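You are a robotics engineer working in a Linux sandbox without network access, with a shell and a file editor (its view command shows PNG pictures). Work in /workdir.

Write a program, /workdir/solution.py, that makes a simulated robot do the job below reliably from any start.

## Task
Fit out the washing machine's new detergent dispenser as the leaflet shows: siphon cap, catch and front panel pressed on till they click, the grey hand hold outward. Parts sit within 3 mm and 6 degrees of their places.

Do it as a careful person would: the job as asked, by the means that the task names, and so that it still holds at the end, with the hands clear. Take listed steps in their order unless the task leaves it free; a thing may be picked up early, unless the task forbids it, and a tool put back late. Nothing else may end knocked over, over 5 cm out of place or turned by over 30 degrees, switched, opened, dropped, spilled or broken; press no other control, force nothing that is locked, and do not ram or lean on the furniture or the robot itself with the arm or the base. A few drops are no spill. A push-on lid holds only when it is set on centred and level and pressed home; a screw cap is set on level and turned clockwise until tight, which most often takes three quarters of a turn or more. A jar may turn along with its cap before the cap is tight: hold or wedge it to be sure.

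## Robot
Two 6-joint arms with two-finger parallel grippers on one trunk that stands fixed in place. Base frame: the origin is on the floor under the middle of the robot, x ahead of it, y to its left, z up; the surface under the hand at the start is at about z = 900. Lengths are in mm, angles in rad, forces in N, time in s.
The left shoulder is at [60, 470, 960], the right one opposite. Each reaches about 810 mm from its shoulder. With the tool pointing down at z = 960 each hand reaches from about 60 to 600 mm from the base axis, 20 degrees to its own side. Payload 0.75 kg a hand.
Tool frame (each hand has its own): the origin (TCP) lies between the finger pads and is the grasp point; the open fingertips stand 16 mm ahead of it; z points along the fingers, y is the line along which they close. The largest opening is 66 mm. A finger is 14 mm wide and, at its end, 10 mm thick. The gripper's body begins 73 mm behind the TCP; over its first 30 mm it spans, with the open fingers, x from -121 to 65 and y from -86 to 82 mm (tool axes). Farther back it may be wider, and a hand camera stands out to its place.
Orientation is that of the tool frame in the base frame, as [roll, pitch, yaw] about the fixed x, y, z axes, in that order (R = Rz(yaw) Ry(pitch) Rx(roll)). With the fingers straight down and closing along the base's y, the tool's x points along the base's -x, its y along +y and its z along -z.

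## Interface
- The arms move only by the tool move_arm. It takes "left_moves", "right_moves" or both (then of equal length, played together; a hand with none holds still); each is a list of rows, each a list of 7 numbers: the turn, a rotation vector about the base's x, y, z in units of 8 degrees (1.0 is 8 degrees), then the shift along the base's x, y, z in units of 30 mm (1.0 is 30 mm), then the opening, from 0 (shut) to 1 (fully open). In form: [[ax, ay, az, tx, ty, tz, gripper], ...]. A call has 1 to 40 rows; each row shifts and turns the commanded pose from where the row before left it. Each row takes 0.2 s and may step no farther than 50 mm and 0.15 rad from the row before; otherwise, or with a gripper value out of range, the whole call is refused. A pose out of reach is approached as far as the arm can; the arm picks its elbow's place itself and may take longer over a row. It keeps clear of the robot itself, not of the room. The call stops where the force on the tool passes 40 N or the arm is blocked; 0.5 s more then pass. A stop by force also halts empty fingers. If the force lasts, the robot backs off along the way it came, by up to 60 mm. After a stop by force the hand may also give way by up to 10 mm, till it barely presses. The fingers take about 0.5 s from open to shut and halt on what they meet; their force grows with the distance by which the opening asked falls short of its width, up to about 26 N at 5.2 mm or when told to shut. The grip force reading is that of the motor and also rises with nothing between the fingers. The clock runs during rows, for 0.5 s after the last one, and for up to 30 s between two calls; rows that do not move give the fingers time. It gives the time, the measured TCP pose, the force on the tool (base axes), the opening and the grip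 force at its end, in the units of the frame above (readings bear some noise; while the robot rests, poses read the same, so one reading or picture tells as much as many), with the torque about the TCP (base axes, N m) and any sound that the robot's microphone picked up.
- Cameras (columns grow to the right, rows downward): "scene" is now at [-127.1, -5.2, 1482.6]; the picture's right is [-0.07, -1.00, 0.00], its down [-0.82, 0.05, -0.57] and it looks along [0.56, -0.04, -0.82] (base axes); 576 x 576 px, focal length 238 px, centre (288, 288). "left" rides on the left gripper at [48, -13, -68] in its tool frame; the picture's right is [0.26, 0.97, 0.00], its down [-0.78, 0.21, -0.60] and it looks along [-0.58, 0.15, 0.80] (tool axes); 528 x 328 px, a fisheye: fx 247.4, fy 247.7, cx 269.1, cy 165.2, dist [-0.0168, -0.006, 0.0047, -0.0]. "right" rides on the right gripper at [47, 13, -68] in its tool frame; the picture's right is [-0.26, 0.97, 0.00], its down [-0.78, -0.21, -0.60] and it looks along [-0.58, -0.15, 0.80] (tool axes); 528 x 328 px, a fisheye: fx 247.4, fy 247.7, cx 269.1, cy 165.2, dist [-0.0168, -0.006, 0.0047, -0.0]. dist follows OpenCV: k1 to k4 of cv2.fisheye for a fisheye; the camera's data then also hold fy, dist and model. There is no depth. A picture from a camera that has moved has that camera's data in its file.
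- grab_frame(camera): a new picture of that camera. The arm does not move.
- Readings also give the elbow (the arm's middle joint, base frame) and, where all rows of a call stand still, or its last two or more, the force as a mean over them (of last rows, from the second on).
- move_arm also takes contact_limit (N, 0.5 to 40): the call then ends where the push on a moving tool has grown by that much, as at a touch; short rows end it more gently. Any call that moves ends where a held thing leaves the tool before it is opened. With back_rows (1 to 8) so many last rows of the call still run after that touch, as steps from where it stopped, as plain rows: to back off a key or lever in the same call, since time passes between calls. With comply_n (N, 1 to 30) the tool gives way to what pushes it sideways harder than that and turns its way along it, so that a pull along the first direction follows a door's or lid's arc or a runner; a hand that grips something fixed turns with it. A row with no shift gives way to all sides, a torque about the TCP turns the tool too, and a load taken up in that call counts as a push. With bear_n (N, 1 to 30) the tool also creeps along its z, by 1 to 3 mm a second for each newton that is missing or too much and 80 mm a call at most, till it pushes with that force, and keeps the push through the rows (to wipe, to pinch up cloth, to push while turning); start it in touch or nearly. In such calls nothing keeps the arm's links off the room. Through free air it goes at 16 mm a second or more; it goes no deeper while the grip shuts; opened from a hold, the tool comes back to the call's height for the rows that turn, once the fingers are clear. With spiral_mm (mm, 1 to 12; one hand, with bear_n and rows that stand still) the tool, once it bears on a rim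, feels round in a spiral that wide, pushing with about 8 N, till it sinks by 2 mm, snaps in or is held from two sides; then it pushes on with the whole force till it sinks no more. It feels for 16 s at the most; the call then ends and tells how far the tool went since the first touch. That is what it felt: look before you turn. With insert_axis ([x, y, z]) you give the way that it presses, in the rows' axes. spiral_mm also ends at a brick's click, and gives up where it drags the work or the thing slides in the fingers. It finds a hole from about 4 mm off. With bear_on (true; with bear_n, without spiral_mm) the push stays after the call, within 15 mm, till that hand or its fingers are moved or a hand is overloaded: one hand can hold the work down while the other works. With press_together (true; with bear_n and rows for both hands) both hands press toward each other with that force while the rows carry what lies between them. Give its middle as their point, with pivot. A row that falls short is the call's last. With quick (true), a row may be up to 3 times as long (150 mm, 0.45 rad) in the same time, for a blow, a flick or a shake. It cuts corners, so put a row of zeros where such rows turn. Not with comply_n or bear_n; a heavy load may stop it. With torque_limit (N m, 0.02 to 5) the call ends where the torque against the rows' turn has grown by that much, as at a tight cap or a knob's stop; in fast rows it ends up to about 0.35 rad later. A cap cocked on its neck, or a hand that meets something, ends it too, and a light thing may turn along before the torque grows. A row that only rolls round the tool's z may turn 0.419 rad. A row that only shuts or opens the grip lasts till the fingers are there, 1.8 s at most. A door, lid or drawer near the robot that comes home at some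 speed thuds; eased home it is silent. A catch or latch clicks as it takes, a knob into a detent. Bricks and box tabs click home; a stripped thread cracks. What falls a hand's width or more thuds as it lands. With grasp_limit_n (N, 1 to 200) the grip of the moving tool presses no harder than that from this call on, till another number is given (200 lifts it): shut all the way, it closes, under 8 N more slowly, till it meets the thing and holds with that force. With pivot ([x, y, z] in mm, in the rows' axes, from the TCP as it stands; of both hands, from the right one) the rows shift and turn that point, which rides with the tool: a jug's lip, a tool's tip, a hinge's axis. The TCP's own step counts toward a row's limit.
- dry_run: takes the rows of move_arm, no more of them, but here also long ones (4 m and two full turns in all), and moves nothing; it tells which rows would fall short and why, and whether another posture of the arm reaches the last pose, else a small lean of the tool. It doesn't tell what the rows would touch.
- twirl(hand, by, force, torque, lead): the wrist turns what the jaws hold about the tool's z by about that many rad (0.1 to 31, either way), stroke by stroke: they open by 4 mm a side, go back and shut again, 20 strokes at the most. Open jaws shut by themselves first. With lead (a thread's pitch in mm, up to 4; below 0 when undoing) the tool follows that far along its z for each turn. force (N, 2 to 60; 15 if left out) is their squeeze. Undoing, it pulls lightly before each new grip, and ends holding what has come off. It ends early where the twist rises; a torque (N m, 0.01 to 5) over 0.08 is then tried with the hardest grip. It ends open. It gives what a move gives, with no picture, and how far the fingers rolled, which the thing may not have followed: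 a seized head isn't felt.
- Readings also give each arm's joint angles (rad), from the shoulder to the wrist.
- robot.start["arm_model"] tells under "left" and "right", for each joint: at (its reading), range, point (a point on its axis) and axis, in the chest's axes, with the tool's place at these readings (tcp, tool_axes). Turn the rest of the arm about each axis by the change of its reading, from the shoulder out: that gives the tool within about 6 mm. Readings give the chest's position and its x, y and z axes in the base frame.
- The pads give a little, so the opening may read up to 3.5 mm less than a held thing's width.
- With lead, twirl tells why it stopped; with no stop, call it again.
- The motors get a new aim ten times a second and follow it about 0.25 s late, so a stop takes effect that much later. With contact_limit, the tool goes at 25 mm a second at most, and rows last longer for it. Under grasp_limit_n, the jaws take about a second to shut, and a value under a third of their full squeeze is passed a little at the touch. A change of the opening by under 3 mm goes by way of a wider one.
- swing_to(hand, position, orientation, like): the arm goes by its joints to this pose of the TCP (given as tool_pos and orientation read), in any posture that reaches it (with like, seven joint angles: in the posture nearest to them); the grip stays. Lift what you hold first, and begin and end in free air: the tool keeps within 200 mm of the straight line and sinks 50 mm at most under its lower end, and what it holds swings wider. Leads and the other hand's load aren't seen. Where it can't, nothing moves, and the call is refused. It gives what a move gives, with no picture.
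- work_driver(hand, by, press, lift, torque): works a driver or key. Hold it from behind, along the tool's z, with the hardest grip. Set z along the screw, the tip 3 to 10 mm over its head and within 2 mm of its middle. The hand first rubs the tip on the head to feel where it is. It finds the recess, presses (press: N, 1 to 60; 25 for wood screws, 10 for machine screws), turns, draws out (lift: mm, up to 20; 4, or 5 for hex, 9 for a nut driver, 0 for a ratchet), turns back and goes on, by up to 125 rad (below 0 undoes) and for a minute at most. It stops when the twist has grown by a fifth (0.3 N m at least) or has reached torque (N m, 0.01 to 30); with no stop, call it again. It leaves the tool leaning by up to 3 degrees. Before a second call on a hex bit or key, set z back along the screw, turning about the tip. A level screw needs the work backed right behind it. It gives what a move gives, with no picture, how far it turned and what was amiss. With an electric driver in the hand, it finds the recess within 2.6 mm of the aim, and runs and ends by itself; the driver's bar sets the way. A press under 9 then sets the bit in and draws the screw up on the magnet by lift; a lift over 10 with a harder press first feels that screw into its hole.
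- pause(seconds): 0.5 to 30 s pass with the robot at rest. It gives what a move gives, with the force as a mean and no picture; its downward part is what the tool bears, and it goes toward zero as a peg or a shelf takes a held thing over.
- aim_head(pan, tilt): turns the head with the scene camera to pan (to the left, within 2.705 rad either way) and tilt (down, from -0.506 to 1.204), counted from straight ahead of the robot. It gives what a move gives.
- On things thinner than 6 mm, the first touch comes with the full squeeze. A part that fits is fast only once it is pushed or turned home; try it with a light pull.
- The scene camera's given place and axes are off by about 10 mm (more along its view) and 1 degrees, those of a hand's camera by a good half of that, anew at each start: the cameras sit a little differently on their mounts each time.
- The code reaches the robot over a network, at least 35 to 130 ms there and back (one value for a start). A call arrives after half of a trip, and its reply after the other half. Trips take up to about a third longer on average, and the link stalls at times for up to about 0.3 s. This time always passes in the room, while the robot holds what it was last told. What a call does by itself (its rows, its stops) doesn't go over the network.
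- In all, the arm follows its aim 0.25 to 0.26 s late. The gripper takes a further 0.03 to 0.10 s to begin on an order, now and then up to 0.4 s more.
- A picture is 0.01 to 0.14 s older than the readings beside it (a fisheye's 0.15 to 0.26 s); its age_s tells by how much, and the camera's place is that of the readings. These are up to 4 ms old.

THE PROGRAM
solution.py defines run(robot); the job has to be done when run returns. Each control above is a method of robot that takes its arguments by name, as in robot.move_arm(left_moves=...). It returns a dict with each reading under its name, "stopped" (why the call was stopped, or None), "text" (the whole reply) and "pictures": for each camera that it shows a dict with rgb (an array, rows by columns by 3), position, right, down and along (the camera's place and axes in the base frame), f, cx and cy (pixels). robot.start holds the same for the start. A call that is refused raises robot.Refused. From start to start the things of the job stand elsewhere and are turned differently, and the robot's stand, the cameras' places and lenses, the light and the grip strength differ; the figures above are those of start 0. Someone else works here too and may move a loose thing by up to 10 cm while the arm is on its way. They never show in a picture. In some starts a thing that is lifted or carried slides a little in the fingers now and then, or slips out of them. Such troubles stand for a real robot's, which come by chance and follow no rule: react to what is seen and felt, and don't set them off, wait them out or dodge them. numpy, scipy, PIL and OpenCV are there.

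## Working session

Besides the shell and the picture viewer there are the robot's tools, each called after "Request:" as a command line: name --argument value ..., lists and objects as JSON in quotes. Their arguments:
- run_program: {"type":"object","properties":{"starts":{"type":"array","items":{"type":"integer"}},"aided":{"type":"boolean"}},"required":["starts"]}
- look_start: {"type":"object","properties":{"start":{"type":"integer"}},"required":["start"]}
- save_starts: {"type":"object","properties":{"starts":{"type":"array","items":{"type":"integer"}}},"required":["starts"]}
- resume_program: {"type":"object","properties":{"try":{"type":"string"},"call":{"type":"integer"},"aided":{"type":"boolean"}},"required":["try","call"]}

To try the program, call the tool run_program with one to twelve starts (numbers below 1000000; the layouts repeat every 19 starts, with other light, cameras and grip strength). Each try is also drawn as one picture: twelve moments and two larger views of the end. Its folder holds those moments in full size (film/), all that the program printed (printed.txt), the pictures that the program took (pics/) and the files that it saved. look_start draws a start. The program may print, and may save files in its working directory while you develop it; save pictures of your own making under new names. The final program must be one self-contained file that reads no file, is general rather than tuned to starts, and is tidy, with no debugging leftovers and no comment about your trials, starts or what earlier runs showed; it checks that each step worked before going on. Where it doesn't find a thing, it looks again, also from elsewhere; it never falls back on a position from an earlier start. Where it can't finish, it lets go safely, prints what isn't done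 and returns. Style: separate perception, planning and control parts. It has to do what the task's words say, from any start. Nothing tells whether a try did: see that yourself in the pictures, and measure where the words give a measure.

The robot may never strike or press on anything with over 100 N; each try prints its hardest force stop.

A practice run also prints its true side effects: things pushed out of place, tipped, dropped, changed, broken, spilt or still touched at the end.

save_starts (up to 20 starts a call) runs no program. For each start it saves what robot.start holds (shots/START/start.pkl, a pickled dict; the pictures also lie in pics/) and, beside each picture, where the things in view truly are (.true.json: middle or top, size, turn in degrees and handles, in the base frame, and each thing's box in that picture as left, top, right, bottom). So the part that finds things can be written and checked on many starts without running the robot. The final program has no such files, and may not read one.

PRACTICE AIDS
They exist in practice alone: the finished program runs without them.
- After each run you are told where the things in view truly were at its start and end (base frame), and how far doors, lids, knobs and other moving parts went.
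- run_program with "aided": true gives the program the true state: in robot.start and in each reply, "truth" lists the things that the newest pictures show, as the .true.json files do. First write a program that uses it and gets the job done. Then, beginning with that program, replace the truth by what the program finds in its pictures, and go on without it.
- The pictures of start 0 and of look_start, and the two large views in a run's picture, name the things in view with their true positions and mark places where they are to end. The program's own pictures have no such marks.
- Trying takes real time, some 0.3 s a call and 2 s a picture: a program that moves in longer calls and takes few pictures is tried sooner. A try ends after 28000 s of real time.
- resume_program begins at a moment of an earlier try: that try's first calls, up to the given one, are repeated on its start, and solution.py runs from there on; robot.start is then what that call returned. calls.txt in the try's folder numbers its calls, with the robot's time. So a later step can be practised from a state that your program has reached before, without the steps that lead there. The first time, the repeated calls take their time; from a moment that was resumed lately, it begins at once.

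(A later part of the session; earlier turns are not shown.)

```bash
cd /workdir && cat src/h_task.py src/i_arms.py
```

```text
# =============================================================================
# Planning: grips and moves
# =============================================================================
# The dispenser stands where only one hand reaches it, and most parts where only the other
# does. So it is drawn along the counter to a bench: a place where the parts can be fitted.
# Parts that are in the way, or that can't be taken as they must be held, are set down
# elsewhere first. Costs are counted in such extra moves.
LEANS = np.array([0, 12, -12, 24, -24, 36, -36, 48, -48]) * DEG
APPROACH, HOVER = 75.0, 32.0  # a hand looks from so far over a grip, and comes straight down
SLACK, RELEASE = 20.0, 10.0  # how much wider than a thing the fingers open, before and after
TOUCH_MARGIN, DRAG_MARGIN, ELBOW_ROOM, HAND_ROOM = 5.0, 15.0, 40.0, 70.0
DRAG_ERROR, MOST_DRAGS = 6.0, 8
UNREACHED = 6.0


@dataclass
class Move:
    """A hand takes a thing and brings it to a goal."""
    kind: Kind
    hand: str
    grip: np.ndarray  # the tool's pose in the thing's frame
    goal: np.ndarray  # the thing's pose on the counter, or in the dispenser's frame if it fits
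    fits: bool = False


@functools.cache
def grips_on(kind):
    """Tool poses in a thing's frame, by grip and by its like turns, and a cost for each grip."""
    tools, costs = [], []
    flips = (0,) if 180 in kind.turns else (0, 180)
    for (*point, closing), flip, lean in itertools.product(kind.holds, flips, LEANS):
        rotation = about(Z, (closing - 90 + flip) * DEG) @ about(Y, lean) @ DOWN
        tools.append(pose(rotation=about(Z, np.array(kind.turns) * DEG))
                     @ pose(point - rotation @ PAD, rotation))
        costs.append(0.3 * lean ** 2 + (kind is DISPENSER) * 0.002 * np.hypot(*point[:2]))
    return np.array(tools), np.array(costs)[:, None]


def blindness(kind, mount):
    """A cost for the grips and turns from over which the hand's camera sees little of a thing."""
    cameras = shifted(grips_on(kind)[0], APPROACH * Z) @ mount
    seen = apply(inverse(cameras), kind.shape.point[::20])
    unseen = (np.abs(seen[..., :2]) > seen[..., 2:] * (1.5, 0.7)).any(-1).mean(-1)
    return 2 * ramp(unseen, 0.62, 0.85)


def strain(hand, tools, rise=HOVER):
    """The cost of working at tool poses and rise over them: high with the arm stretched."""
    joints = joints_for(hand, np.stack([tools, shifted(tools, rise * Z)]))
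    room, elbow = room_in(joints).min(0), joints[..., 2].min(0)
    return np.where(room > 0.08, (0.62 / elbow) ** 5 + 0.01 / (room + 0.01), np.inf)


def grip_costs(kind, hand, places, rise=HOVER):
    """The cost of each grip and turn on a thing at each of some places."""
    tools, costs = grips_on(kind)
    total = np.full((len(places), *tools.shape[:2]), np.inf)
    near = length(places[:, :3, 3] - SHOULDER[hand]) < 700 + kind.shape.radius
    total[near] = costs + strain(hand, places[near, None, None] @ tools, rise)
    return total


@functools.cache
def seat_hindrance(kind):
    """Infinite for the grips and turns with which a part can't be left in its seat."""
    tools = pose(kind.seat + kind.regrip * Z) @ grips_on(kind)[0]
    balls = carried(tools, hand_balls(kind.width + RELEASE))
    gaps = [gaps_to(DISPENSER, pose(), balls), balls[..., 2] - balls[..., 3] - 10]
    gaps += [gaps_to(part, pose(part.seat), balls) for part in PARTS[:PARTS.index(kind) + 1]]
    return np.where(np.min(gaps, axis=(0, -1)) > 2, 0, np.inf)


def places_on_counter(kind, edge, depth, ys, yaws):
    """A grid of places where a thing stands safely behind the counter's edge."""
    places = on_counter(*np.meshgrid(edge + np.arange(45, depth, 25), ys, np.array(yaws) * DEG))
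    places = places.reshape(-1, 4, 4)
    return places[apply(places, kind.shape.corners)[..., 0].min(1) > edge + 12]


def slide(start, ends, count=13):
    """The poses on the way from a place on the counter to one or many others."""
    share = np.linspace(0, 1, count)
    x, y = (start[i, 3] + (ends[..., i, 3, None] - start[i, 3]) * share for i in (0, 1))
    return on_counter(x, y, yaw_of(start) + wrapped(yaw_of(ends) - yaw_of(start))[..., None] * share)


def floor_gap(kind, places, points):
    """How far the nearest of some points stays from a thing's footprint at each place."""
    local = apply(inverse(places), points)[..., :2]
    return length(local - np.clip(local, *kind.shape.bounds[:, :2])).min(-1)


def footprint(kind, places):
    """Points all round a thing's footprint at one place or many."""
    low, high = kind.shape.bounds[:, :2]
    xs, ys = (np.linspace(a, b, 2 + int((b - a) / 25)) for a, b in zip(low, high))
    ring = [(x, y, 5) for x in xs for y in ys if x in xs[[0, -1]] or y in ys[[0, -1]]]
    return apply(places, ring)


class Planner:
    """Chooses the next move from where everything stands now."""

    def __init__(self, world, edge):
        self.world, self.edge = world, edge
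        self.benches = places_on_counter(DISPENSER, edge, 200, range(-360, 300, 30), range(0, 360, 15))
        self.bench_seats = {}
        for kind, hand in itertools.product(PARTS, HANDS):
            astray = DRAG_ERROR * unit((self.benches[:, :3, 3] - SHOULDER[hand]) * (1, 1, 0))
            self.bench_seats[kind, hand] = self.seat_costs(
                kind, hand, shifted(self.benches, astray)).min(-1)
        self.spots, self.moved = {}, dict.fromkeys(KINDS, 0)
        self.risks = {(kind, hand): blindness(kind, world.mount[hand])
                      for kind in KINDS for hand in HANDS}

    @staticmethod
    def seat_costs(kind, hand, benches):
        costs = grip_costs(kind, hand, benches @ pose(kind.seat), kind.entry + 15)
        return 2 * costs + seat_hindrance(kind)

    def _clear_seat_costs(self, kind, hand, bench):
        """The cost of each grip and turn at a part's seat, with the clutter round that bench."""
        tools = bench @ pose(kind.seat) @ grips_on(kind)[0]
        return self.seat_costs(kind, hand, bench[None])[0] + self._hindrance(
            None, hand, tools, kind.width + RELEASE, (DISPENSER, STAND, *PARTS))[0]

    def _detour(self, kind):
        """The cost of setting a part down on its way to its seat; it grows if that recurs."""
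        return 1.2 + 0.5 * max(0, self.moved[kind] - 2)

    def next_move(self, counter, parts):
        """A move toward fitting these parts in turn, or None if there is none."""
        self.parts = parts
        self.obstacles = {hand: Obstacles(self.world, counter, hand, other_arm=False)
                          for hand in HANDS}
        self.takes = {(kind, hand): self._take_costs(kind, hand)
                      for kind in (DISPENSER, *parts) for hand in HANDS}
        moves = (self._first_move(bench, drag) for bench, drag in self._best_benches())
        return next((move for move in itertools.islice(moves, 30) if move), None)

    def can_take(self, kind):
        return min(self.takes[kind, hand].min() for hand in HANDS) < np.inf

    def avoid(self, move):
        """Make a grip with which a move failed dearer, and that hand too, more so each time."""
        same = np.abs(grips_on(move.kind)[0] - move.grip).sum((-1, -2)) < 1e-6
        risks = self.risks[move.kind, move.hand]
        risks += 0.05 + 0.2 * same + risks.min()

    # ---- Taking
    def _hindrance(self, kind, hand, tools, opening, without=()):
        """What other things cost a hand at these tool poses, and how near each comes."""
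        balls = arm_balls(hand, joints_for(hand, tools), hand_balls(opening))
        gaps = self.obstacles[hand].gaps(balls)
        gaps = {other: gap for other, gap in gaps.items() if other not in without}
        cost = 0
        for other, gap in gaps.items():
            if other is kind or other == "counter":
                cost += np.where(gap < 2, np.inf, 0)
            else:
                cost += np.where(gap < TOUCH_MARGIN, 1.5 if other in self.parts else np.inf,
                                 0.3 * ramp(-gap, -20, -TOUCH_MARGIN))
        return cost, gaps

    def _take_costs(self, kind, hand, without=()):
        """The cost of each grip and turn; a hand that holds something has only the one it has."""
        world, grips = self.world, grips_on(kind)[0]
        if world.things[kind].parent in HANDS or world.held_by(hand):
            apart = np.abs(grips @ world.local(kind) - np.eye(4))[..., :3, :3].sum((-1, -2))
            return np.where((apart == apart.min()) & (world.held_by(hand) is kind), 0, np.inf)
        place = world.place(kind)
        costs = grip_costs(kind, hand, place[None])[0] + self.risks[kind, hand]
        reached = np.isfinite(costs)
        costs[reached] += self._hindrance(kind, hand, place @ grips_on(kind)[0][reached],
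                                          kind.width + SLACK, without)[0]
        return costs

    def _unless_blocked(self, move, keep_free, bench, waiting):
        """The move itself, or one that clears away a part that the hand would touch."""
        kind, tool = move.kind, self.world.place(move.kind) @ move.grip
        gaps = self._hindrance(kind, move.hand, tool, kind.width + SLACK, (kind,))[1]
        blockers = [other for other in self.parts if gaps.get(other, np.inf) < TOUCH_MARGIN]
        if not blockers or self.world.held_by(move.hand):
            return move
        hand = carried(tool, hand_balls(kind.width + SLACK))[:, :3]
        keep_free = np.vstack([keep_free, hand[hand[:, 2] < COUNTER + 110]])
        return self._set_aside(blockers[0], keep_free, bench, (*waiting, kind))

    # ---- The bench
    def _outlook(self, kind, benches, seats):
        """What it will cost to fit a part at each bench, given the costs at its seat."""
        place, hemmed_in = self.world.place(kind), 0
        takes = {hand: self.takes[kind, hand].min(-1) for hand in HANDS}
        if not self.can_take(kind):  # perhaps it can be taken once the dispenser is well away
            fixed = [other for other in KINDS if other not in self.parts]
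            takes = {hand: self._take_costs(kind, hand, fixed).min(-1) for hand in HANDS}
            gaps = floor_gap(DISPENSER, benches, footprint(kind, place))
            hemmed_in = np.where(gaps < HAND_ROOM, np.inf, 0)
        options = []
        for hand in HANDS:
            options.append((takes[hand] + seats[hand]).min(-1))
            if kind is not FLAP:
                take = min(takes[hand].min(), 1.3 + takes[OTHER[hand]].min())
                options.append(self._detour(kind) + take + seats[hand].min(-1))
        return np.minimum(np.min(options, axis=0) + hemmed_in,
                          UNREACHED + length(apply(benches, kind.seat) - place[:3, 3]) / 200)

    def _best_benches(self):
        """Benches with the drag that leads there (None: it stands there), the cheapest first."""
        here = self.world.place(DISPENSER)
        stay = sum(self._outlook(kind, here[None], {
            hand: self._clear_seat_costs(kind, hand, here)[None].min(-1) for hand in HANDS})[0]
            for kind in self.parts)
        costs = sum(self._outlook(kind, self.benches, {
            hand: self.bench_seats[kind, hand] for hand in HANDS}) for kind in self.parts)
        far = (length(self.benches[:, :3, 3] - here[:3, 3])
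               + 150 * np.abs(wrapped(yaw_of(self.benches) - yaw_of(here))))
        worth = (far > 3 * DRAG_ERROR) & (self.moved[DISPENSER] < MOST_DRAGS)
        costs += np.where(worth, 0.8 + 0.3 * self.moved[DISPENSER] + 0.001 * far, np.inf)
        for kind, gap in self._swept(self.benches).items():
            costs += np.where(gap < 0, 1.1 if kind in self.parts else np.inf,
                              0.3 * ramp(-gap, -20, 0))
        checked = [(stay, here, None)]
        for index in np.argsort(costs):
            while checked and checked[0][0] <= costs[index]:
                yield checked.pop(0)[1:]
            if costs[index] == np.inf:
                return
            cost, drag = self._drag(self.benches[index])
            if drag:
                checked.append((costs[index] + cost, drag.goal, drag))
                checked.sort(key=lambda option: option[0])

    def _swept(self, benches):
        """The room to spare between each obstacle and the dispenser on its way to benches."""
        obstacles, ways = self.obstacles["left"], slide(self.world.place(DISPENSER), benches)
        ring = footprint(DISPENSER, ways)
        gaps = {kind: floor_gap(DISPENSER, ways, footprint(kind, obstacles.things[kind]))
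                for kind in (STAND, *self.parts) if self.world.things[kind].parent is None}
        gaps["clutter"] = obstacles.counter.distance(ring).min(-1)
        gaps["edge"] = ring[..., 0].min(-1) - self.edge + 25
        margins = np.linspace(0, 4 * DRAG_MARGIN, ways.shape[-3])
        return {obstacle: (gap - np.minimum(np.maximum(gap[..., :1] - 3, margins),
                                            DRAG_MARGIN))[..., 1:].min(-1)
                for obstacle, gap in gaps.items()}

    def _drag(self, bench):
        """The cost of the best grip for drawing the dispenser to a bench, and that move."""
        best, grips = (np.inf, None), grips_on(DISPENSER)[0][:, 0]
        way = slide(self.world.place(DISPENSER), bench, 7)
        for hand in HANDS:
            costs = self.takes[DISPENSER, hand][:, 0].copy()
            usable = np.isfinite(costs)
            costs[usable] += strain(hand, bench @ grips[usable])
            for index in np.argsort(costs)[:6]:
                if costs[index] >= best[0]:
                    break
                tools = way @ grips[index]
                cost = costs[index] + strain(hand, tools[1:-1], 0).max() / 2 + self._hindrance(
                    None, hand, tools, DISPENSER.width + SLACK, (DISPENSER, *PARTS))[0].max()
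                if cost < best[0] and np.abs(np.diff(joints_for(hand, tools)[:, 5])).max() < 2:
                    best = cost, Move(DISPENSER, hand, grips[index], bench)
        return best

    def _first_move(self, bench, drag):
        way = slide(self.world.place(DISPENSER), bench)
        keep_free = footprint(DISPENSER, way).reshape(-1, 3)
        if drag is None:
            return self._toward_seat(self.parts[0], keep_free, bench)
        blockers = [kind for kind, gap in self._swept(bench).items() if gap < 0]
        if not blockers:
            return self._unless_blocked(drag, keep_free, bench, ())
        moves = (self._set_aside(kind, keep_free, bench) for kind in blockers)
        return next((move for move in moves if move), None)

    # ---- The parts
    def _toward_seat(self, kind, keep_free, bench):
        """Fit a part, or else set it down where it can be taken as its seat needs."""
        best, grips = (np.inf, None), grips_on(kind)[0]
        for hand in HANDS:
            seats, takes = self._clear_seat_costs(kind, hand, bench), self.takes[kind, hand]
            costs = takes[:, :, None] + seats[:, None]
            grip, taken, left = np.unravel_index(costs.argmin(), costs.shape)
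            if costs.min() < best[0]:
                goal = pose(kind.seat) @ grips[grip, left] @ inverse(grips[grip, taken])
                best = costs.min(), Move(kind, hand, grips[grip, taken], goal, fits=True)
        if best[0] > 1.5:
            under = min(best[0] - self._detour(kind), UNREACHED)
            move = self._set_aside(kind, keep_free, bench, under=under)
            if move:
                return move
        return best[1] and self._unless_blocked(best[1], keep_free, bench, ())

    def _spots(self, kind):
        """Places to set a part down, and the cost of each hand's grips there."""
        if kind not in self.spots:
            spots = places_on_counter(kind, self.edge, 280, range(-780, 400, 30),
                                      range(0, 360 // len(kind.turns), 30))
            self.spots[kind] = spots, {hand: grip_costs(kind, hand, spots) for hand in HANDS}
        return self.spots[kind]

    def _set_aside(self, kind, keep_free, bench, waiting=(), under=np.inf):
        """A move of a part to a free place from which it is cheap to fit, or None."""
        if kind in waiting or kind is FLAP:  # the flap can't stand without its stand
            return None
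        (spots, grip_cost), grips = self._spots(kind), grips_on(kind)[0]
        obstacles = self.obstacles["left"]
        later = np.min([(grip_cost[hand].min(-1)
                         + self._clear_seat_costs(kind, hand, bench).min(-1)).min(-1)
                        for hand in HANDS], axis=0)
        taken = np.vstack([keep_free] + [footprint(other, place) for other, place
                                         in obstacles.things.items() if other is not kind])
        room = np.minimum(floor_gap(kind, spots, taken),
                          obstacles.counter.distance(footprint(kind, spots)).min(-1))
        room[floor_gap(DISPENSER, bench, spots[:, None, :3, 3]) < 1] = 0
        costs = np.minimum(later, UNREACHED)
        costs += np.where(room < 25, np.inf, ramp(-room, -ELBOW_ROOM, -25))
        costs += 0.001 * length(spots[:, :3, 3] - self.world.place(kind)[:3, 3])
        costs = np.array([costs[:, None] + self.takes[kind, hand].min(-1) + grip_cost[hand].min(-1)
                          for hand in HANDS])
        for index in np.argsort(costs, axis=None)[:200]:
            side, spot, grip = np.unravel_index(index, costs.shape)
            if not costs[side, spot, grip] < under:
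                break
            hand = HANDS[side]
            tool = spots[spot] @ grips[grip, grip_cost[hand][spot, grip].argmin()]
            if self._hindrance(None, hand, tool, kind.width + SLACK, (kind,))[0] < 1:
                held = grips[grip, self.takes[kind, hand][grip].argmin()]
                move = Move(kind, hand, held, tool @ inverse(held))
                return self._unless_blocked(move, keep_free, bench, waiting)
        return None


# =============================================================================
# Control: the arms
# =============================================================================
FRICTION = np.array([2.6, 17.5, 6.3, 2.1, 3.1, 3.7]) * 1e-3  # how far each joint trails its command
DEAD_BAND = np.array([1, 4, 2.5, 2, 2, 5]) * 1e-3  # a joint that is off by less is left alone
STIFFNESS = np.array([60, 135, 230, 20, 45, 10]) * 1e3  # N mm for each rad
MOST_SAG = 0.05
BEARS_WEIGHT = np.array([0, 1, 1, 0, 0, 0])  # the shoulder and the elbow
ROW_SHIFT, ROW_TURN, MOST_ROWS = 30.0, 8 * DEG, 40


class Setback(Exception):
    """A step did not go as planned; the job goes on from a fresh look."""


class Arms:
    """Moves the soft arms, commanding each joint ahead by what its friction will hold back."""

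    def __init__(self, robot, world):
        self.robot, self.world = robot, world
        self.command = dict(world.reading)
        self.sag = {hand: np.zeros(6) for hand in HANDS}
        self.grip = {hand: min(1.0, world.opening[hand] / FULLY_OPEN) for hand in HANDS}
        self.latched = False  # the last that was heard of a part was its click, not a pop

    def joints(self, hand):
        return joints_for(hand, self.world.reading[hand])

    def has_lost(self, hand):
        """Whether the fingers have shut further than the thing that they held allows."""
        kind = self.world.held_by(hand)
        return kind is not None and self.grip[hand] == 0 and self.world.opening[hand] < kind.width / 2

    def _call(self, hand, steps):
        rows = [[*map(float, np.r_[step[3:] / ROW_TURN, step[:3] / ROW_SHIFT]), self.grip[hand]]
                for step in steps]
        reply = self.robot.move_arm(**{f"{hand}_moves": rows})
        self.reply = reply  #DEV
        self.world.feel(reply)
        for sound in re.findall(r"snap|click|pop", "".join(re.findall(r"heard:.*", reply["text"]))):
            self.latched = sound != "pop"
        went = not reply["stopped"] and "out of reach" not in reply["text"]
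        if went:
            self.command[hand] = functools.reduce(nudged, steps, self.command[hand])
        elif reply["stopped"]:
            self.command[hand] = self.world.reading[hand]
            self.sag[hand] = self.sag[hand] * BEARS_WEIGHT
        else:
            self.command[hand] = tool_at(hand, self.joints(hand) + self.sag[hand])
        if self.has_lost(hand):
            raise Setback(f"the {self.world.held_by(hand)} has slipped out")
        return went

    def drive(self, hand, aims, pace):
        """Command these joint angles in turn, at so many mm a row; False if it was stopped."""
        start, steps = joints_for(hand, self.command[hand]), []
        for aim in aims:
            tools = tool_at(hand, np.linspace(start, aim, 9))
            longest = np.max([(length(step[:3]) / pace, length(step[3:]) / min(0.13, pace / 150))
                              for step in map(step_between, tools, tools[1:])])
            tools = tool_at(hand, np.linspace(start, aim, 2 + int(8 * longest)))
            steps += map(step_between, tools, tools[1:])
            start = aim
        steps.append(np.zeros(6))
        return all(self._call(hand, steps[first:first + MOST_ROWS])
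                   for first in range(0, len(steps), MOST_ROWS))

    def follow(self, hand, way, pace=35.0, free=True):
        """Go through joint angles, given as the arm reads them. In free air, what the arm
        then misses is put down to its sag."""
        start = now = self.joints(hand)
        if room_in(np.array(way)).min() < min(room_in(start), 0) - 0.15:
            raise Setback(f"the {hand} hand can't reach there")
        sag, aims = self.sag[hand], []
        lead = np.clip(joints_for(hand, self.command[hand]) - now - sag, -FRICTION, FRICTION)
        for joints in way:
            goes = np.abs(joints - now) > DEAD_BAND
            lead = np.where(goes, FRICTION * np.sign(joints - now), lead)
            now = np.where(goes, joints, now)
            aims.append(now + lead + sag)
        if not self.drive(hand, aims, pace):
            raise Setback(f"the {hand} hand was stopped")
        if free:
            missed = (now - self.joints(hand)) * (now != start)
            share = 0.3 + 0.7 * ramp(np.abs(missed), 0.005, 0.015)
            self.sag[hand] = np.clip(sag + share * missed, -MOST_SAG, MOST_SAG)

    def travel(self, hand, way, pace=35.0):
        """Go along a planned way of true joint angles. More sag than the arm can have
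        means that the command is not where it was thought to be."""
        self.follow(hand, way[1:] - self.world.belief["joints", hand], pace)
        excess = self.sag[hand] - np.clip(self.sag[hand], -0.6 * MOST_SAG, 0.6 * MOST_SAG)
        self.command[hand] = tool_at(hand, joints_for(hand, self.command[hand]) - excess)
        self.sag[hand] -= excess

    def move(self, hand, tools, pace=15.0, free=True):
        """Bring the tool truly through these poses, on straight lines."""
        start, way = self.world.tool(hand), []
        for tool in tools:
            way += list(between(start, tool, 2 + int(length(tool[:3, 3] - start[:3, 3]) / 20))[1:])
            start = tool
        self.follow(hand, [joints_for(hand, self.world.reading_for(hand, tool)) for tool in way],
                    pace, free)

    def rise(self, hand, height):
        self.move(hand, [shifted(self.world.tool(hand), height * Z)], pace=8.0)

    def miss(self, hand, goal, point=PAD):
        """How far a point that rides with the tool is from its goal, sideways and in height,
        and by what angle the tool is off."""
        tool = self.world.tool(hand)
        shift = apply(tool, point) - apply(goal, point)
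        return length(shift[:2]), abs(shift[2]), length(step_between(goal, tool)[3:])

    def settle(self, hand, goal, sideways, height, point=PAD, tries=8):
        """Move to a pose and correct till the tool rests there; False if it stays well off."""
        for _ in range(tries):
            if np.less(self.miss(hand, goal, point), (sideways, height, DEG)).all():
                return True
            self.move(hand, [goal], pace=10.0)
        return np.less(self.miss(hand, goal, point), (sideways + 2.5, height + 2, 2 * DEG)).all()

    def nod(self, hand, rise):
        """Raise or lower the tool by the shoulder alone. Friction holds the other joints
        still, so it strays less than in any other move, and it meets things softly."""
        step = nod_step(hand, self.world.tool(hand), rise)
        aim = self.joints(hand) + self.sag[hand] + step + FRICTION * np.sign(step)
        if not self.drive(hand, [aim], pace=6.0):
            raise Setback(f"the {hand} hand was stopped")

    def push(self, hand, force):
        """Command each joint so far beyond where it is that the tool pushes down with this
        force; False if it was stopped."""
        joints = self.joints(hand)
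        bend = -force * jacobian(hand, joints)[2] / STIFFNESS
        lead = bend + FRICTION * np.tanh(bend / FRICTION)
        return self.drive(hand, [joints + self.sag[hand] + lead], pace=8.0)

    def open_to(self, hand, opening):
        grip = float(np.clip(opening / FULLY_OPEN, 0, 1))
        if grip != self.grip[hand]:
            self.grip[hand] = grip
            self._call(hand, [np.zeros(6)] * 3)
```

```bash
cd /workdir && cat src/j_skills.py src/k_hands.py src/l_job.py
```

```text
# =============================================================================
# Control: looking
# =============================================================================
class Eyes:
    """Takes the pictures, and moves arms and head for them."""

    def __init__(self, robot, world, arms):
        self.robot, self.world, self.arms = robot, world, arms
        self.overview, self.overview_is_new = None, False
        self.counter, self.wary = None, True

    def picture(self, camera):
        return self.world.develop(camera, self.robot.grab_frame(camera=camera)["pictures"][camera])

    def obstacles(self, hand, **options):
        return Obstacles(self.world, self.counter, hand, **options)

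    def go(self, hand, joints, pace=35.0):
        """Travel to true joint angles by a clear way."""
        way = find_way(self.obstacles(hand), joints_for(hand, self.world.tool(hand)), joints)
        if way is None:
            raise Setback(f"the {hand} hand found no clear way")
        self.arms.travel(hand, way, pace)

    def park(self, hand):
        goal = parked(hand, self.arms.joints(hand))
        if length(goal - self.arms.joints(hand)) > 0.15:
            self.go(hand, goal)

    def draw_back(self):
        """Draw both arms straight back from where they start, and face the counter."""
        for hand in HANDS:
            self.world.develop(hand, self.robot.start["pictures"][hand])
        for hand in HANDS:
            joints = self.arms.joints(hand)
            self.arms.follow(hand, [drawn_in(hand, joints), parked(hand, joints)])
        self.world.feel(self.robot.aim_head(pan=0.0, tilt=0.85))

    def look_over(self):
        """Look for what is missing with the head's camera, and map the counter."""
        if self.counter is not None:
            for hand in HANDS:
                self.park(hand)
        world, self.overview, self.overview_is_new = self.world, self.picture("scene"), True
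        for kind in KINDS:
            if kind in world.lost:
                world.find(self.overview, kind, world.lost[kind])
        self.map_counter()

    def map_counter(self):
        self.counter = Counter(self.world, self.overview, self.wary)

    def look(self, hand):
        """Take a picture with a hand and update every loose thing that it shows."""
        world, picture = self.world, self.picture(hand)
        for kind in KINDS:
            if kind in world.lost:
                world.find(picture, kind, world.lost[kind])
            elif world.things[kind].parent is None and world.in_sight(picture, kind) > 0.5:
                world.locate(picture, kind)

    def confirm(self, hand, *kinds):
        """Look closely at things that should be about where they are believed to be."""
        world, picture = self.world, self.picture(hand)
        for kind in kinds:
            if not world.track(picture, kind):
                world.things[kind].seen = 0
                raise Setback(f"the {kind} is not where it was")

    def sees_in_dispenser(self, hand, kind):
        """Whether a part is about in its seat, as seen from here or else from further off."""
        world = self.world
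        for rises in (None, (55, 70), (35, 50)):
            if rises:
                hand = self.face(apply(world.place(kind), kind.shape.balls[:, :3]), (170, 220), rises)
            if hand:
                picture, spot = self.picture(hand), world.locate if rises else world.track
                if spot(picture, DISPENSER) and world.track(picture, kind):
                    return True
        return False

    def face(self, points, distances, rises, margin=40):
        """Turn the nearer hand's camera on these points and give that hand, if it can get there."""
        hand = min(HANDS, key=lambda hand: length(points.mean(0) - SHOULDER[hand]))
        way = find_view(self.world, self.obstacles(hand), points, distances, rises, margin)
        if way is None:
            self.park(OTHER[hand])
            way = find_view(self.world, self.obstacles(hand), points, distances, rises, margin)
        if way is None:
            return None
        self.arms.travel(hand, way)
        return hand

    def view(self, *aim, **options):
        hand = self.face(*aim, **options)
        if hand:
            self.look(hand)

    def survey(self):
        """Look closely at every thing that was not yet seen so where it now stands."""
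        world = self.world
        rough = {kind: world.place(kind) for kind, thing in world.things.items()
                 if kind in KINDS and kind not in world.lost and not (thing.seen or thing.parent)}
        for kind in rough:
            for rises in ((55, 65), (40, 75), (30, 45)):
                if not world.things[kind].seen:
                    self.view(apply(world.place(kind), kind.shape.balls[:, :3]), (200, 240, 280), rises)
            if not world.things[kind].seen:
                world.forget(kind)
        if rough and self.overview_is_new:
            world.adjust_scene(self.overview, rough)
        self.overview_is_new = False
        self.map_counter()

    def sweep(self, y):
        """Look from high up at a strip of the counter."""
        xs = self.counter.edge + np.array([60, 260])
        self.view(np.array([(x, y + aside, COUNTER) for x in xs for aside in (-80, 80)]),
                  (300, 350), (55, 70), margin=70)

    def find_all(self):
        """See to it that the place of every thing is known; False if one can't be found."""
        sweeps = [functools.partial(self.sweep, y) for y in range(250, -800, -200)]
        for search in (self.look_over, self.look_over, *sweeps):
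            if self.overview is not None:
                self.survey()
            if not self.world.lost:
                return True
            search()
        return False


# =============================================================================
# Control: handling
# =============================================================================
# Where to aim beside the seat at each try, in the dispenser's axes: a spiral from its middle.
ENTRY_AIMS = [np.sqrt(count) * about(Z, 2.4 * count)[:, 0] * (0.46, 0.37, 0) for count in range(32)]
ENTRY_HOVER, ENTRY_DEPTH = 4.5, 9.0  # aimed at, over and under the rim of a part's guides
ON_RIM, ENTERED = 3.2, 5.85  # a part that seems to be less deep is on the rim; deeper, it is in
LIGHT_PUSH, FIRST_PUSH = 2.5, 7  # N
HARDEST_PUSHES = (11, 15, 19, 23)  # at the first press, and at each that follows
FINGER_ROOM = 4.0  # fingers that open closer to the dispenser's walls may wedge between them
SAFE_HEIGHT = COUNTER + 110


class Hands:
    """Takes things, and draws them along, sets them down or fits them."""

    def __init__(self, world, arms, eyes):
        self.world, self.arms, self.eyes = world, arms, eyes
        self.way_back = {}  # for each hand, the move that undoes its last pick

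    def carry_out(self, move):
        hand, kind = move.hand, move.kind
        self.eyes.park(OTHER[hand])
        with self.clear_on_setback(move):
            if self.world.held_by(hand) is not kind:
                self.take(move)
                if kind is not DISPENSER:
                    self.way_back[hand] = Move(kind, hand, move.grip, self.world.place(kind))
                    self.arms.rise(hand, HOVER)
                    self.eyes.confirm(hand, kind)
            (self.drag if kind is DISPENSER else self.fit if move.fits else self.set_down)(move)

    def press_again(self, move, hardest):
        """Take a part that stands in its guides, high enough for the fingers to stay clear
        of the dispenser's walls, and press it home."""
        move = replace(move, grip=shifted(move.grip, move.kind.regrip * Z))
        self.eyes.park(OTHER[move.hand])
        with self.clear_on_setback(move):
            self.take(move)
            self.press_home(move, hardest)
            self.let_go(move, LIGHT_PUSH)

    def put_back(self, hand):
        """Set down what a hand still holds where it came from."""
        if self.world.held_by(hand) in PARTS:
            self.set_down(self.way_back[hand])

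    @contextlib.contextmanager
    def clear_on_setback(self, move):
        try:
            yield
        except Setback:
            self.get_clear(move)
            raise

    def get_clear(self, move):
        """After a setback, raise the hand. It keeps hold of a part, unless that is in its guides."""
        world, arms, hand, kind = self.world, self.arms, move.hand, move.kind
        if arms.has_lost(hand):
            world.forget(kind)
        if world.held_by(hand) is None:
            arms.open_to(hand, max(kind.width + RELEASE, world.opening[hand]))
        elif kind is DISPENSER or move.fits and self._has_entered(move):
            self.let_go(move)
        tool = world.tool(hand)
        rise = SAFE_HEIGHT - tool[2, 3]
        if rise > 0:
            arms.travel(hand, np.array([overhead(hand, tool, height)
                                        for height in (0, min(HOVER, rise), rise)]), pace=15.0)

    def take(self, move):
        """Come down on a thing, looking at it on the way, and shut the fingers on it."""
        world, arms, hand, kind = self.world, self.arms, move.hand, move.kind
        planned = tool = world.place(kind) @ move.grip
        for rise in (APPROACH, HOVER):
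            self.eyes.go(hand, overhead(hand, tool, rise))
            arms.open_to(hand, kind.width + (RELEASE if world.things[kind].parent else SLACK))
            self.eyes.confirm(hand, kind)
            tool = world.place(kind) @ move.grip
            if length(step_between(planned, tool) * (1, 1, 1, 100, 100, 100)) > 35:
                raise Setback(f"the {kind} has been moved")
        arms.settle(hand, shifted(tool, 20 * Z), sideways=2.0, height=4.0)
        if not arms.settle(hand, tool, sideways=1.4, height=1.6):
            raise Setback(f"the hand did not get to the {kind}")
        self.eyes.confirm(hand, kind)
        arms.open_to(hand, 0)
        say('closed', world.opening[hand], arms.reply[f'{hand}_gripper_force'])  #DEV
        if abs(world.opening[hand] + 0.7 - kind.width) > min(3, kind.width / 2):
            world.things[kind].seen = 0
            raise Setback(f"the fingers did not close on the {kind}")
        world.attach(kind, hand, move.grip)

    def let_go(self, move, push=0.0):
        """Open the fingers and rise. After a press, a light push keeps them from lifting the part."""
        hand, arms = move.hand, self.arms
        arms.push(hand, push)
        arms.open_to(hand, move.kind.width + RELEASE)
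        self.world.detach(move.kind, move.goal if move.fits else None)
        arms.rise(hand, HOVER)

    def drag(self, move):
        world, hand = self.world, move.hand
        way = slide(world.place(DISPENSER), move.goal)
        tools = shifted(way @ inverse(world.local(DISPENSER)), -1.5 * Z)
        self.arms.move(hand, tools[1:], pace=12.0, free=False)
        self.let_go(move)
        self.eyes.confirm(hand, DISPENSER)

    def set_down(self, move):
        world, hand, kind = self.world, move.hand, move.kind
        self.eyes.go(hand, overhead(hand, move.goal @ inverse(world.local(kind)), HOVER), pace=25.0)
        self.eyes.confirm(hand, kind)
        tool = move.goal @ inverse(world.local(kind))
        self.arms.settle(hand, shifted(tool, 8 * Z), sideways=3.0, height=2.5)
        self.arms.nod(hand, COUNTER - 4 - world.place(kind)[2, 3])
        self.let_go(move)
        self.eyes.confirm(hand, kind)

    # ---- Fitting
    def _over_seat(self, move, rise):
        """The tool's pose with the held part so far over its seat."""
        return (self.world.place(DISPENSER) @ shifted(move.goal, rise * Z)
                @ inverse(self.world.local(move.kind)))

    def _off_seat(self, move):
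        """How far the part is from its seat: sideways, in height and by what angle."""
        world = self.world
        step = step_between(world.place(DISPENSER) @ move.goal, world.place(move.kind))
        return length(step[:2]), step[2], length(step[3:5] if move.kind is CAP else step[3:])

    def _has_entered(self, move):
        aside, over, _ = self._off_seat(move)
        return aside < 10 and move.kind.entry - over > ENTERED

    def _lower(self, move, depth):
        """Aim the part this deep under the rim of its guides, and give how deep it gets."""
        self.arms.nod(move.hand, move.kind.entry - depth - self._off_seat(move)[1])
        return move.kind.entry - self._off_seat(move)[1]

    def tell(self, move, what):  #DEV
        world = self.world  #DEV
        e = step_between(move.goal, inverse(world.place(DISPENSER)) @ world.place(move.kind)) * K6  #DEV
        say(what, e, 'F', np.array(self.arms.reply[f'{move.hand}_contact_force']), world.opening[move.hand])  #DEV
  #DEV
    def fit(self, move):
        hand, kind = move.hand, move.kind
        self.arms.latched = False
        self.eyes.go(hand, overhead(hand, self._over_seat(move, kind.entry), 35), pace=25.0)
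        self.eyes.confirm(hand, kind, DISPENSER)
        if strain(hand, self._over_seat(move, 0), kind.entry + 14) == np.inf:
            raise Setback(f"the {kind} can't reach its seat as it is held")
        self.arms.settle(hand, self._over_seat(move, kind.entry + 14), sideways=3.0, height=3.0)
        if not any(self.enter(move, aim) for aim in ENTRY_AIMS):
            if kind is not FLAP:  # the others can be stood up again, to be taken anew
                self.get_clear(move)
                self.put_back(hand)
            raise Setback(f"the {kind} does not go in")
        rise = self._cramped(move) if kind.clicks and not self.arms.latched else 0
        if rise:  # it is pressed home with a higher grip
            self._slide_down(move, rise)
            self.let_go(move)
        else:
            self.press_home(move, HARDEST_PUSHES[0])
            self.let_go(move, LIGHT_PUSH)

    def _cramped(self, move):
        """How far over its seat the part must stay for the fingers to have room."""
        kind, rises = move.kind, np.arange(0, move.kind.entry - ENTERED)
        tools = shifted(move.goal, rises[:, None] * Z) @ inverse(self.world.local(kind))
        gaps = gaps_to(DISPENSER, pose(), carried(tools, hand_balls(kind.width + RELEASE))).min(-1)
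        say('gaps', kind, gaps[:12].round(1))  #DEV
        return rises[np.argmax(gaps >= min(FINGER_ROOM, gaps.max()))]

    def enter(self, move, aim):
        """Bring the part just over its guides and lower it into them. If it stops on their
        rim, or only turns in the fingers, lift it off again and give False."""
        world, arms, hand, kind = self.world, self.arms, move.hand, move.kind
        for looks in range(5):
            self.eyes.confirm(hand, kind, DISPENSER)
            level = self._over_seat(replace(move, goal=shifted(move.goal, aim)), kind.entry - 2)
            hover = tool_at(hand, joints_for(hand, level) + nod_step(hand, level, ENTRY_HOVER + 2))
            foot = world.local(kind)[:3, 3]
            if np.less(arms.miss(hand, hover, foot), (1.0 + 0.1 * looks, 2.5, DEG)).all():
                break
            arms.settle(hand, hover, sideways=0.8, height=2.0, point=foot)
        self.tell(move, 'aligned')  #DEV
        depth = self._lower(move, ENTRY_DEPTH)
        in_doubt = ON_RIM < depth <= ENTERED  # friction may be all that holds it up
        in_doubt and self.tell(move, f'DOUBT {kind}')  #DEV
        stuck = in_doubt and self._lower(move, ENTRY_DEPTH + 4) < depth + 2
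        entered = self._has_entered(move) and not stuck
        self.tell(move, f'IN {kind}' if entered else f'JAM {kind}')  #DEV
        if entered and kind is FLAP:  # if a corner is on a wall, this turns it enough to be seen
            arms.nod(hand, -6)
            self.tell(move, 'deeper')  #DEV
        world.loosen(DISPENSER, TOUCHED_DOUBT)
        if arms.latched or entered and not world.has_pivoted(self.eyes.picture(hand), kind):
            return True
        self._lower(move, -ENTRY_HOVER - 8 * entered)
        return False

    def _slide_down(self, move, rise):
        """Lower the part along its guides till it is aimed so far over its seat."""
        world = self.world
        aside = (world.place(move.kind) - world.place(DISPENSER) @ move.goal)[:3, 3] * (1, 1, 0)
        if self._off_seat(move)[1] > rise + 1:
            self.arms.move(move.hand, [shifted(self._over_seat(move, rise), aside)], 4.0, free=False)
        self.tell(move, 'down')  #DEV

    def press_home(self, move, hardest):
        """Slide the part down its guides, and push harder and harder till it is home."""
        arms, hand, kind = self.arms, move.hand, move.kind
        if not arms.latched:
            self._slide_down(move, -2)
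        for force in range(FIRST_PUSH, hardest + 1, 4):
            home = arms.latched if kind.clicks else self._off_seat(move)[1] < 1.5
            if home or not arms.push(hand, force):
                break
            self.tell(move, f'push {force}')  #DEV

    def sits_right(self, move):
        """Whether the part that was let go is seen in its seat, and has clicked if it must."""
        world, kind = self.world, move.kind
        seen = self.eyes.sees_in_dispenser(move.hand, kind)
        self.tell(move, f'SEATED {move.kind} {seen} {self.arms.latched}')  #DEV
        if kind.clicks and self.arms.latched:
            return True
        if not seen:
            world.forget(kind)
            raise Setback(f"the {kind} is not in its seat")
        aside, over, angle = self._off_seat(move)
        return not kind.clicks and aside < 3 and over < 3 and angle < 5 * DEG


# =============================================================================
# Control: the job
# =============================================================================
MOST_STEPS, MOST_SETBACKS, LONGEST_TIME = 50, 12, 1800


class Job:
    """Fits the parts in the leaflet's order, choosing each step from what was last seen."""

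    def __init__(self, robot):
        self.world = World(robot.start)
        self.arms = Arms(robot, self.world)
        self.eyes = Eyes(robot, self.world, self.arms)
        self.hands = Hands(self.world, self.arms, self.eyes)
        self.planner, self.move, self.presses = None, None, 0
        self.to_fit, self.unsure = list(PARTS), []

    def work(self):
        self.eyes.draw_back()
        setbacks = 0
        for _ in range(MOST_STEPS):
            if not self.to_fit or setbacks == MOST_SETBACKS or self.world.time > LONGEST_TIME:
                return
            try:
                if not self.step():
                    return
            except Setback as setback:
                setbacks += 1
                say('SETBACK', setback)  #DEV
                print(f"Setback: {setback}.")

    def step(self):
        """Take one step toward fitting the next part; False if there is none to take."""
        if not self.eyes.find_all():
            print("Not found: " + listed(self.world.lost))
            return False
        if self.world.things[self.to_fit[0]].parent is DISPENSER:
            self.check()
            return True
        self.planner = self.planner or Planner(self.world, self.eyes.counter.edge)
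        move = self.planner.next_move(self.eyes.counter, self.to_fit)
        if self.eyes.wary and (move is None or not self.planner.can_take(self.to_fit[0])):
            self.eyes.wary = False
            return True
        if move is None:
            print(f"There is no way to bring the {self.to_fit[0]} to its seat.")
            return False
        say('MOVE', move.kind, move.hand, 'fits' if move.fits else '', move.goal[:2, 3], round(yaw_of(move.goal) / DEG), 'lean', round(np.arccos(-move.grip[2, 2]) / DEG))  #DEV
        print(f"The {move.hand} hand {'fits' if move.fits else 'moves'} the {move.kind}.")
        self.move, self.presses = move, 1
        try:
            self.hands.carry_out(move)
        except Setback:
            self.planner.avoid(move)
            raise
        self.planner.moved[move.kind] += not move.fits
        return True

    def check(self):
        """Go on to the next part if this one is home, or else press it again."""
        self.eyes.wary = True
        if self.hands.sits_right(self.move):
            self.to_fit.pop(0)
        elif self.presses < len(HARDEST_PUSHES):
            print(f"The {self.move.kind} is pressed again.")
            self.presses += 1
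            self.hands.press_again(self.move, HARDEST_PUSHES[self.presses - 1])
        else:
            self.unsure.append(self.to_fit.pop(0))

    def finish(self):
        """Leave the hands empty and clear, and say how far the job got."""
        for action, hand in itertools.product((self.hands.put_back, self.eyes.park), HANDS):
            try:
                action(hand)
            except (Setback, self.arms.robot.Refused) as trouble:
                print(f"While finishing: {trouble}.")
        if self.unsure:
            print("Put in, but perhaps not home: " + listed(self.unsure))
        if self.to_fit:
            print("Not fitted: " + listed(self.to_fit))
        if not self.unsure and not self.to_fit:
            print("All parts are fitted.")


def listed(kinds):
    return ", ".join(kind.name for kind in kinds) + "."


def run(robot):
    job = Job(robot)
    try:
        job.work()
    except Exception as trouble:  # whatever it is, the hands must be left empty and clear
        traceback.print_exc(file=OUT)  #DEV
        print(f"Stopped: {trouble!r}.")
    job.finish()
```

```bash
cd /workdir && cat dev/p5.py dev/core.py | head -90; cat dev/build.py; ls runs | tail -15
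```

```text
import sys; args=sys.argv[1:]; sys.argv=sys.argv[:1]
exec(open('/workdir/dev/p3.py').read())
def way_to(W,C,hand,tool,rise):
    goal=overhead(hand,tool,rise); ob=Obstacles(W,C,hand); k=W.held_by(hand); t=time.time(); w=find_way(ob,W.q[hand],goal); t=time.time()-t; W.q[hand]=goal
    if w is None: return 'NOWAY'
    if k:
        P=tool_at(hand,np.vstack([joint_line(a,b) for a,b in zip(w,w[1:])]))@W.local(k); L=length(np.diff(P[:,:3,3],axis=0))+1e-9
        tilt=np.degrees(np.arccos(P[1:,2,2].clip(-1,1))); h=P[1:,2,3]-900; c=min(ob.clearance(joint_line(a,b)).min() for a,b in zip(w,w[1:]))
        print(f'   {k.name[:5]} legs {len(w)-1} len {L.sum():.0f} tilt mean {(tilt*L).sum()/L.sum():.0f} max {tilt.max():.0f} height mean {(h*L).sum()/L.sum():.0f} max {h.max():.0f} clear {c:.0f} {t:.1f}s')
    return ''
for a in args: play(int(a),0)
import glob,pickle,json,time,sys,os
exec(compile(''.join(open(f).read() for f in sorted(glob.glob('/workdir/src/*.py'))),'/workdir/dev/_all.py','exec'))
open('/workdir/dev/_all.py','w').write(''.join(open(f).read() for f in sorted(glob.glob('/workdir/src/*.py'))))
exec(open('/workdir/dev/tools.py').read())
import glob,sys
src=''.join(open(f).read() for f in sorted(glob.glob('/workdir/src/*.py')))
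if len(sys.argv)==1: out=''.join(l for l in src.splitlines(True) if not l.rstrip().endswith('#DEV')).rstrip()+'\n'
else:
    out=src.replace('def run(robot)','def job(robot)')+'\nimport sys,glob\n'+open('/workdir/dev/tools.py').read()+'\n'+open('/workdir/dev/harness.py').read()
    if sys.argv[1]!='dev': out+=open(sys.argv[1]).read()
open('/workdir/solution.py','w').write(out); compile(out,'s','exec'); print(len(out.split('\n')),'lines')
039_start79
040_start63
040_start79
041_start85
041_start86
041_start87
041_start88
041_start89
041_start90
041_start91
041_start92
041_start93
041_start94
042_start86
042_start91
```

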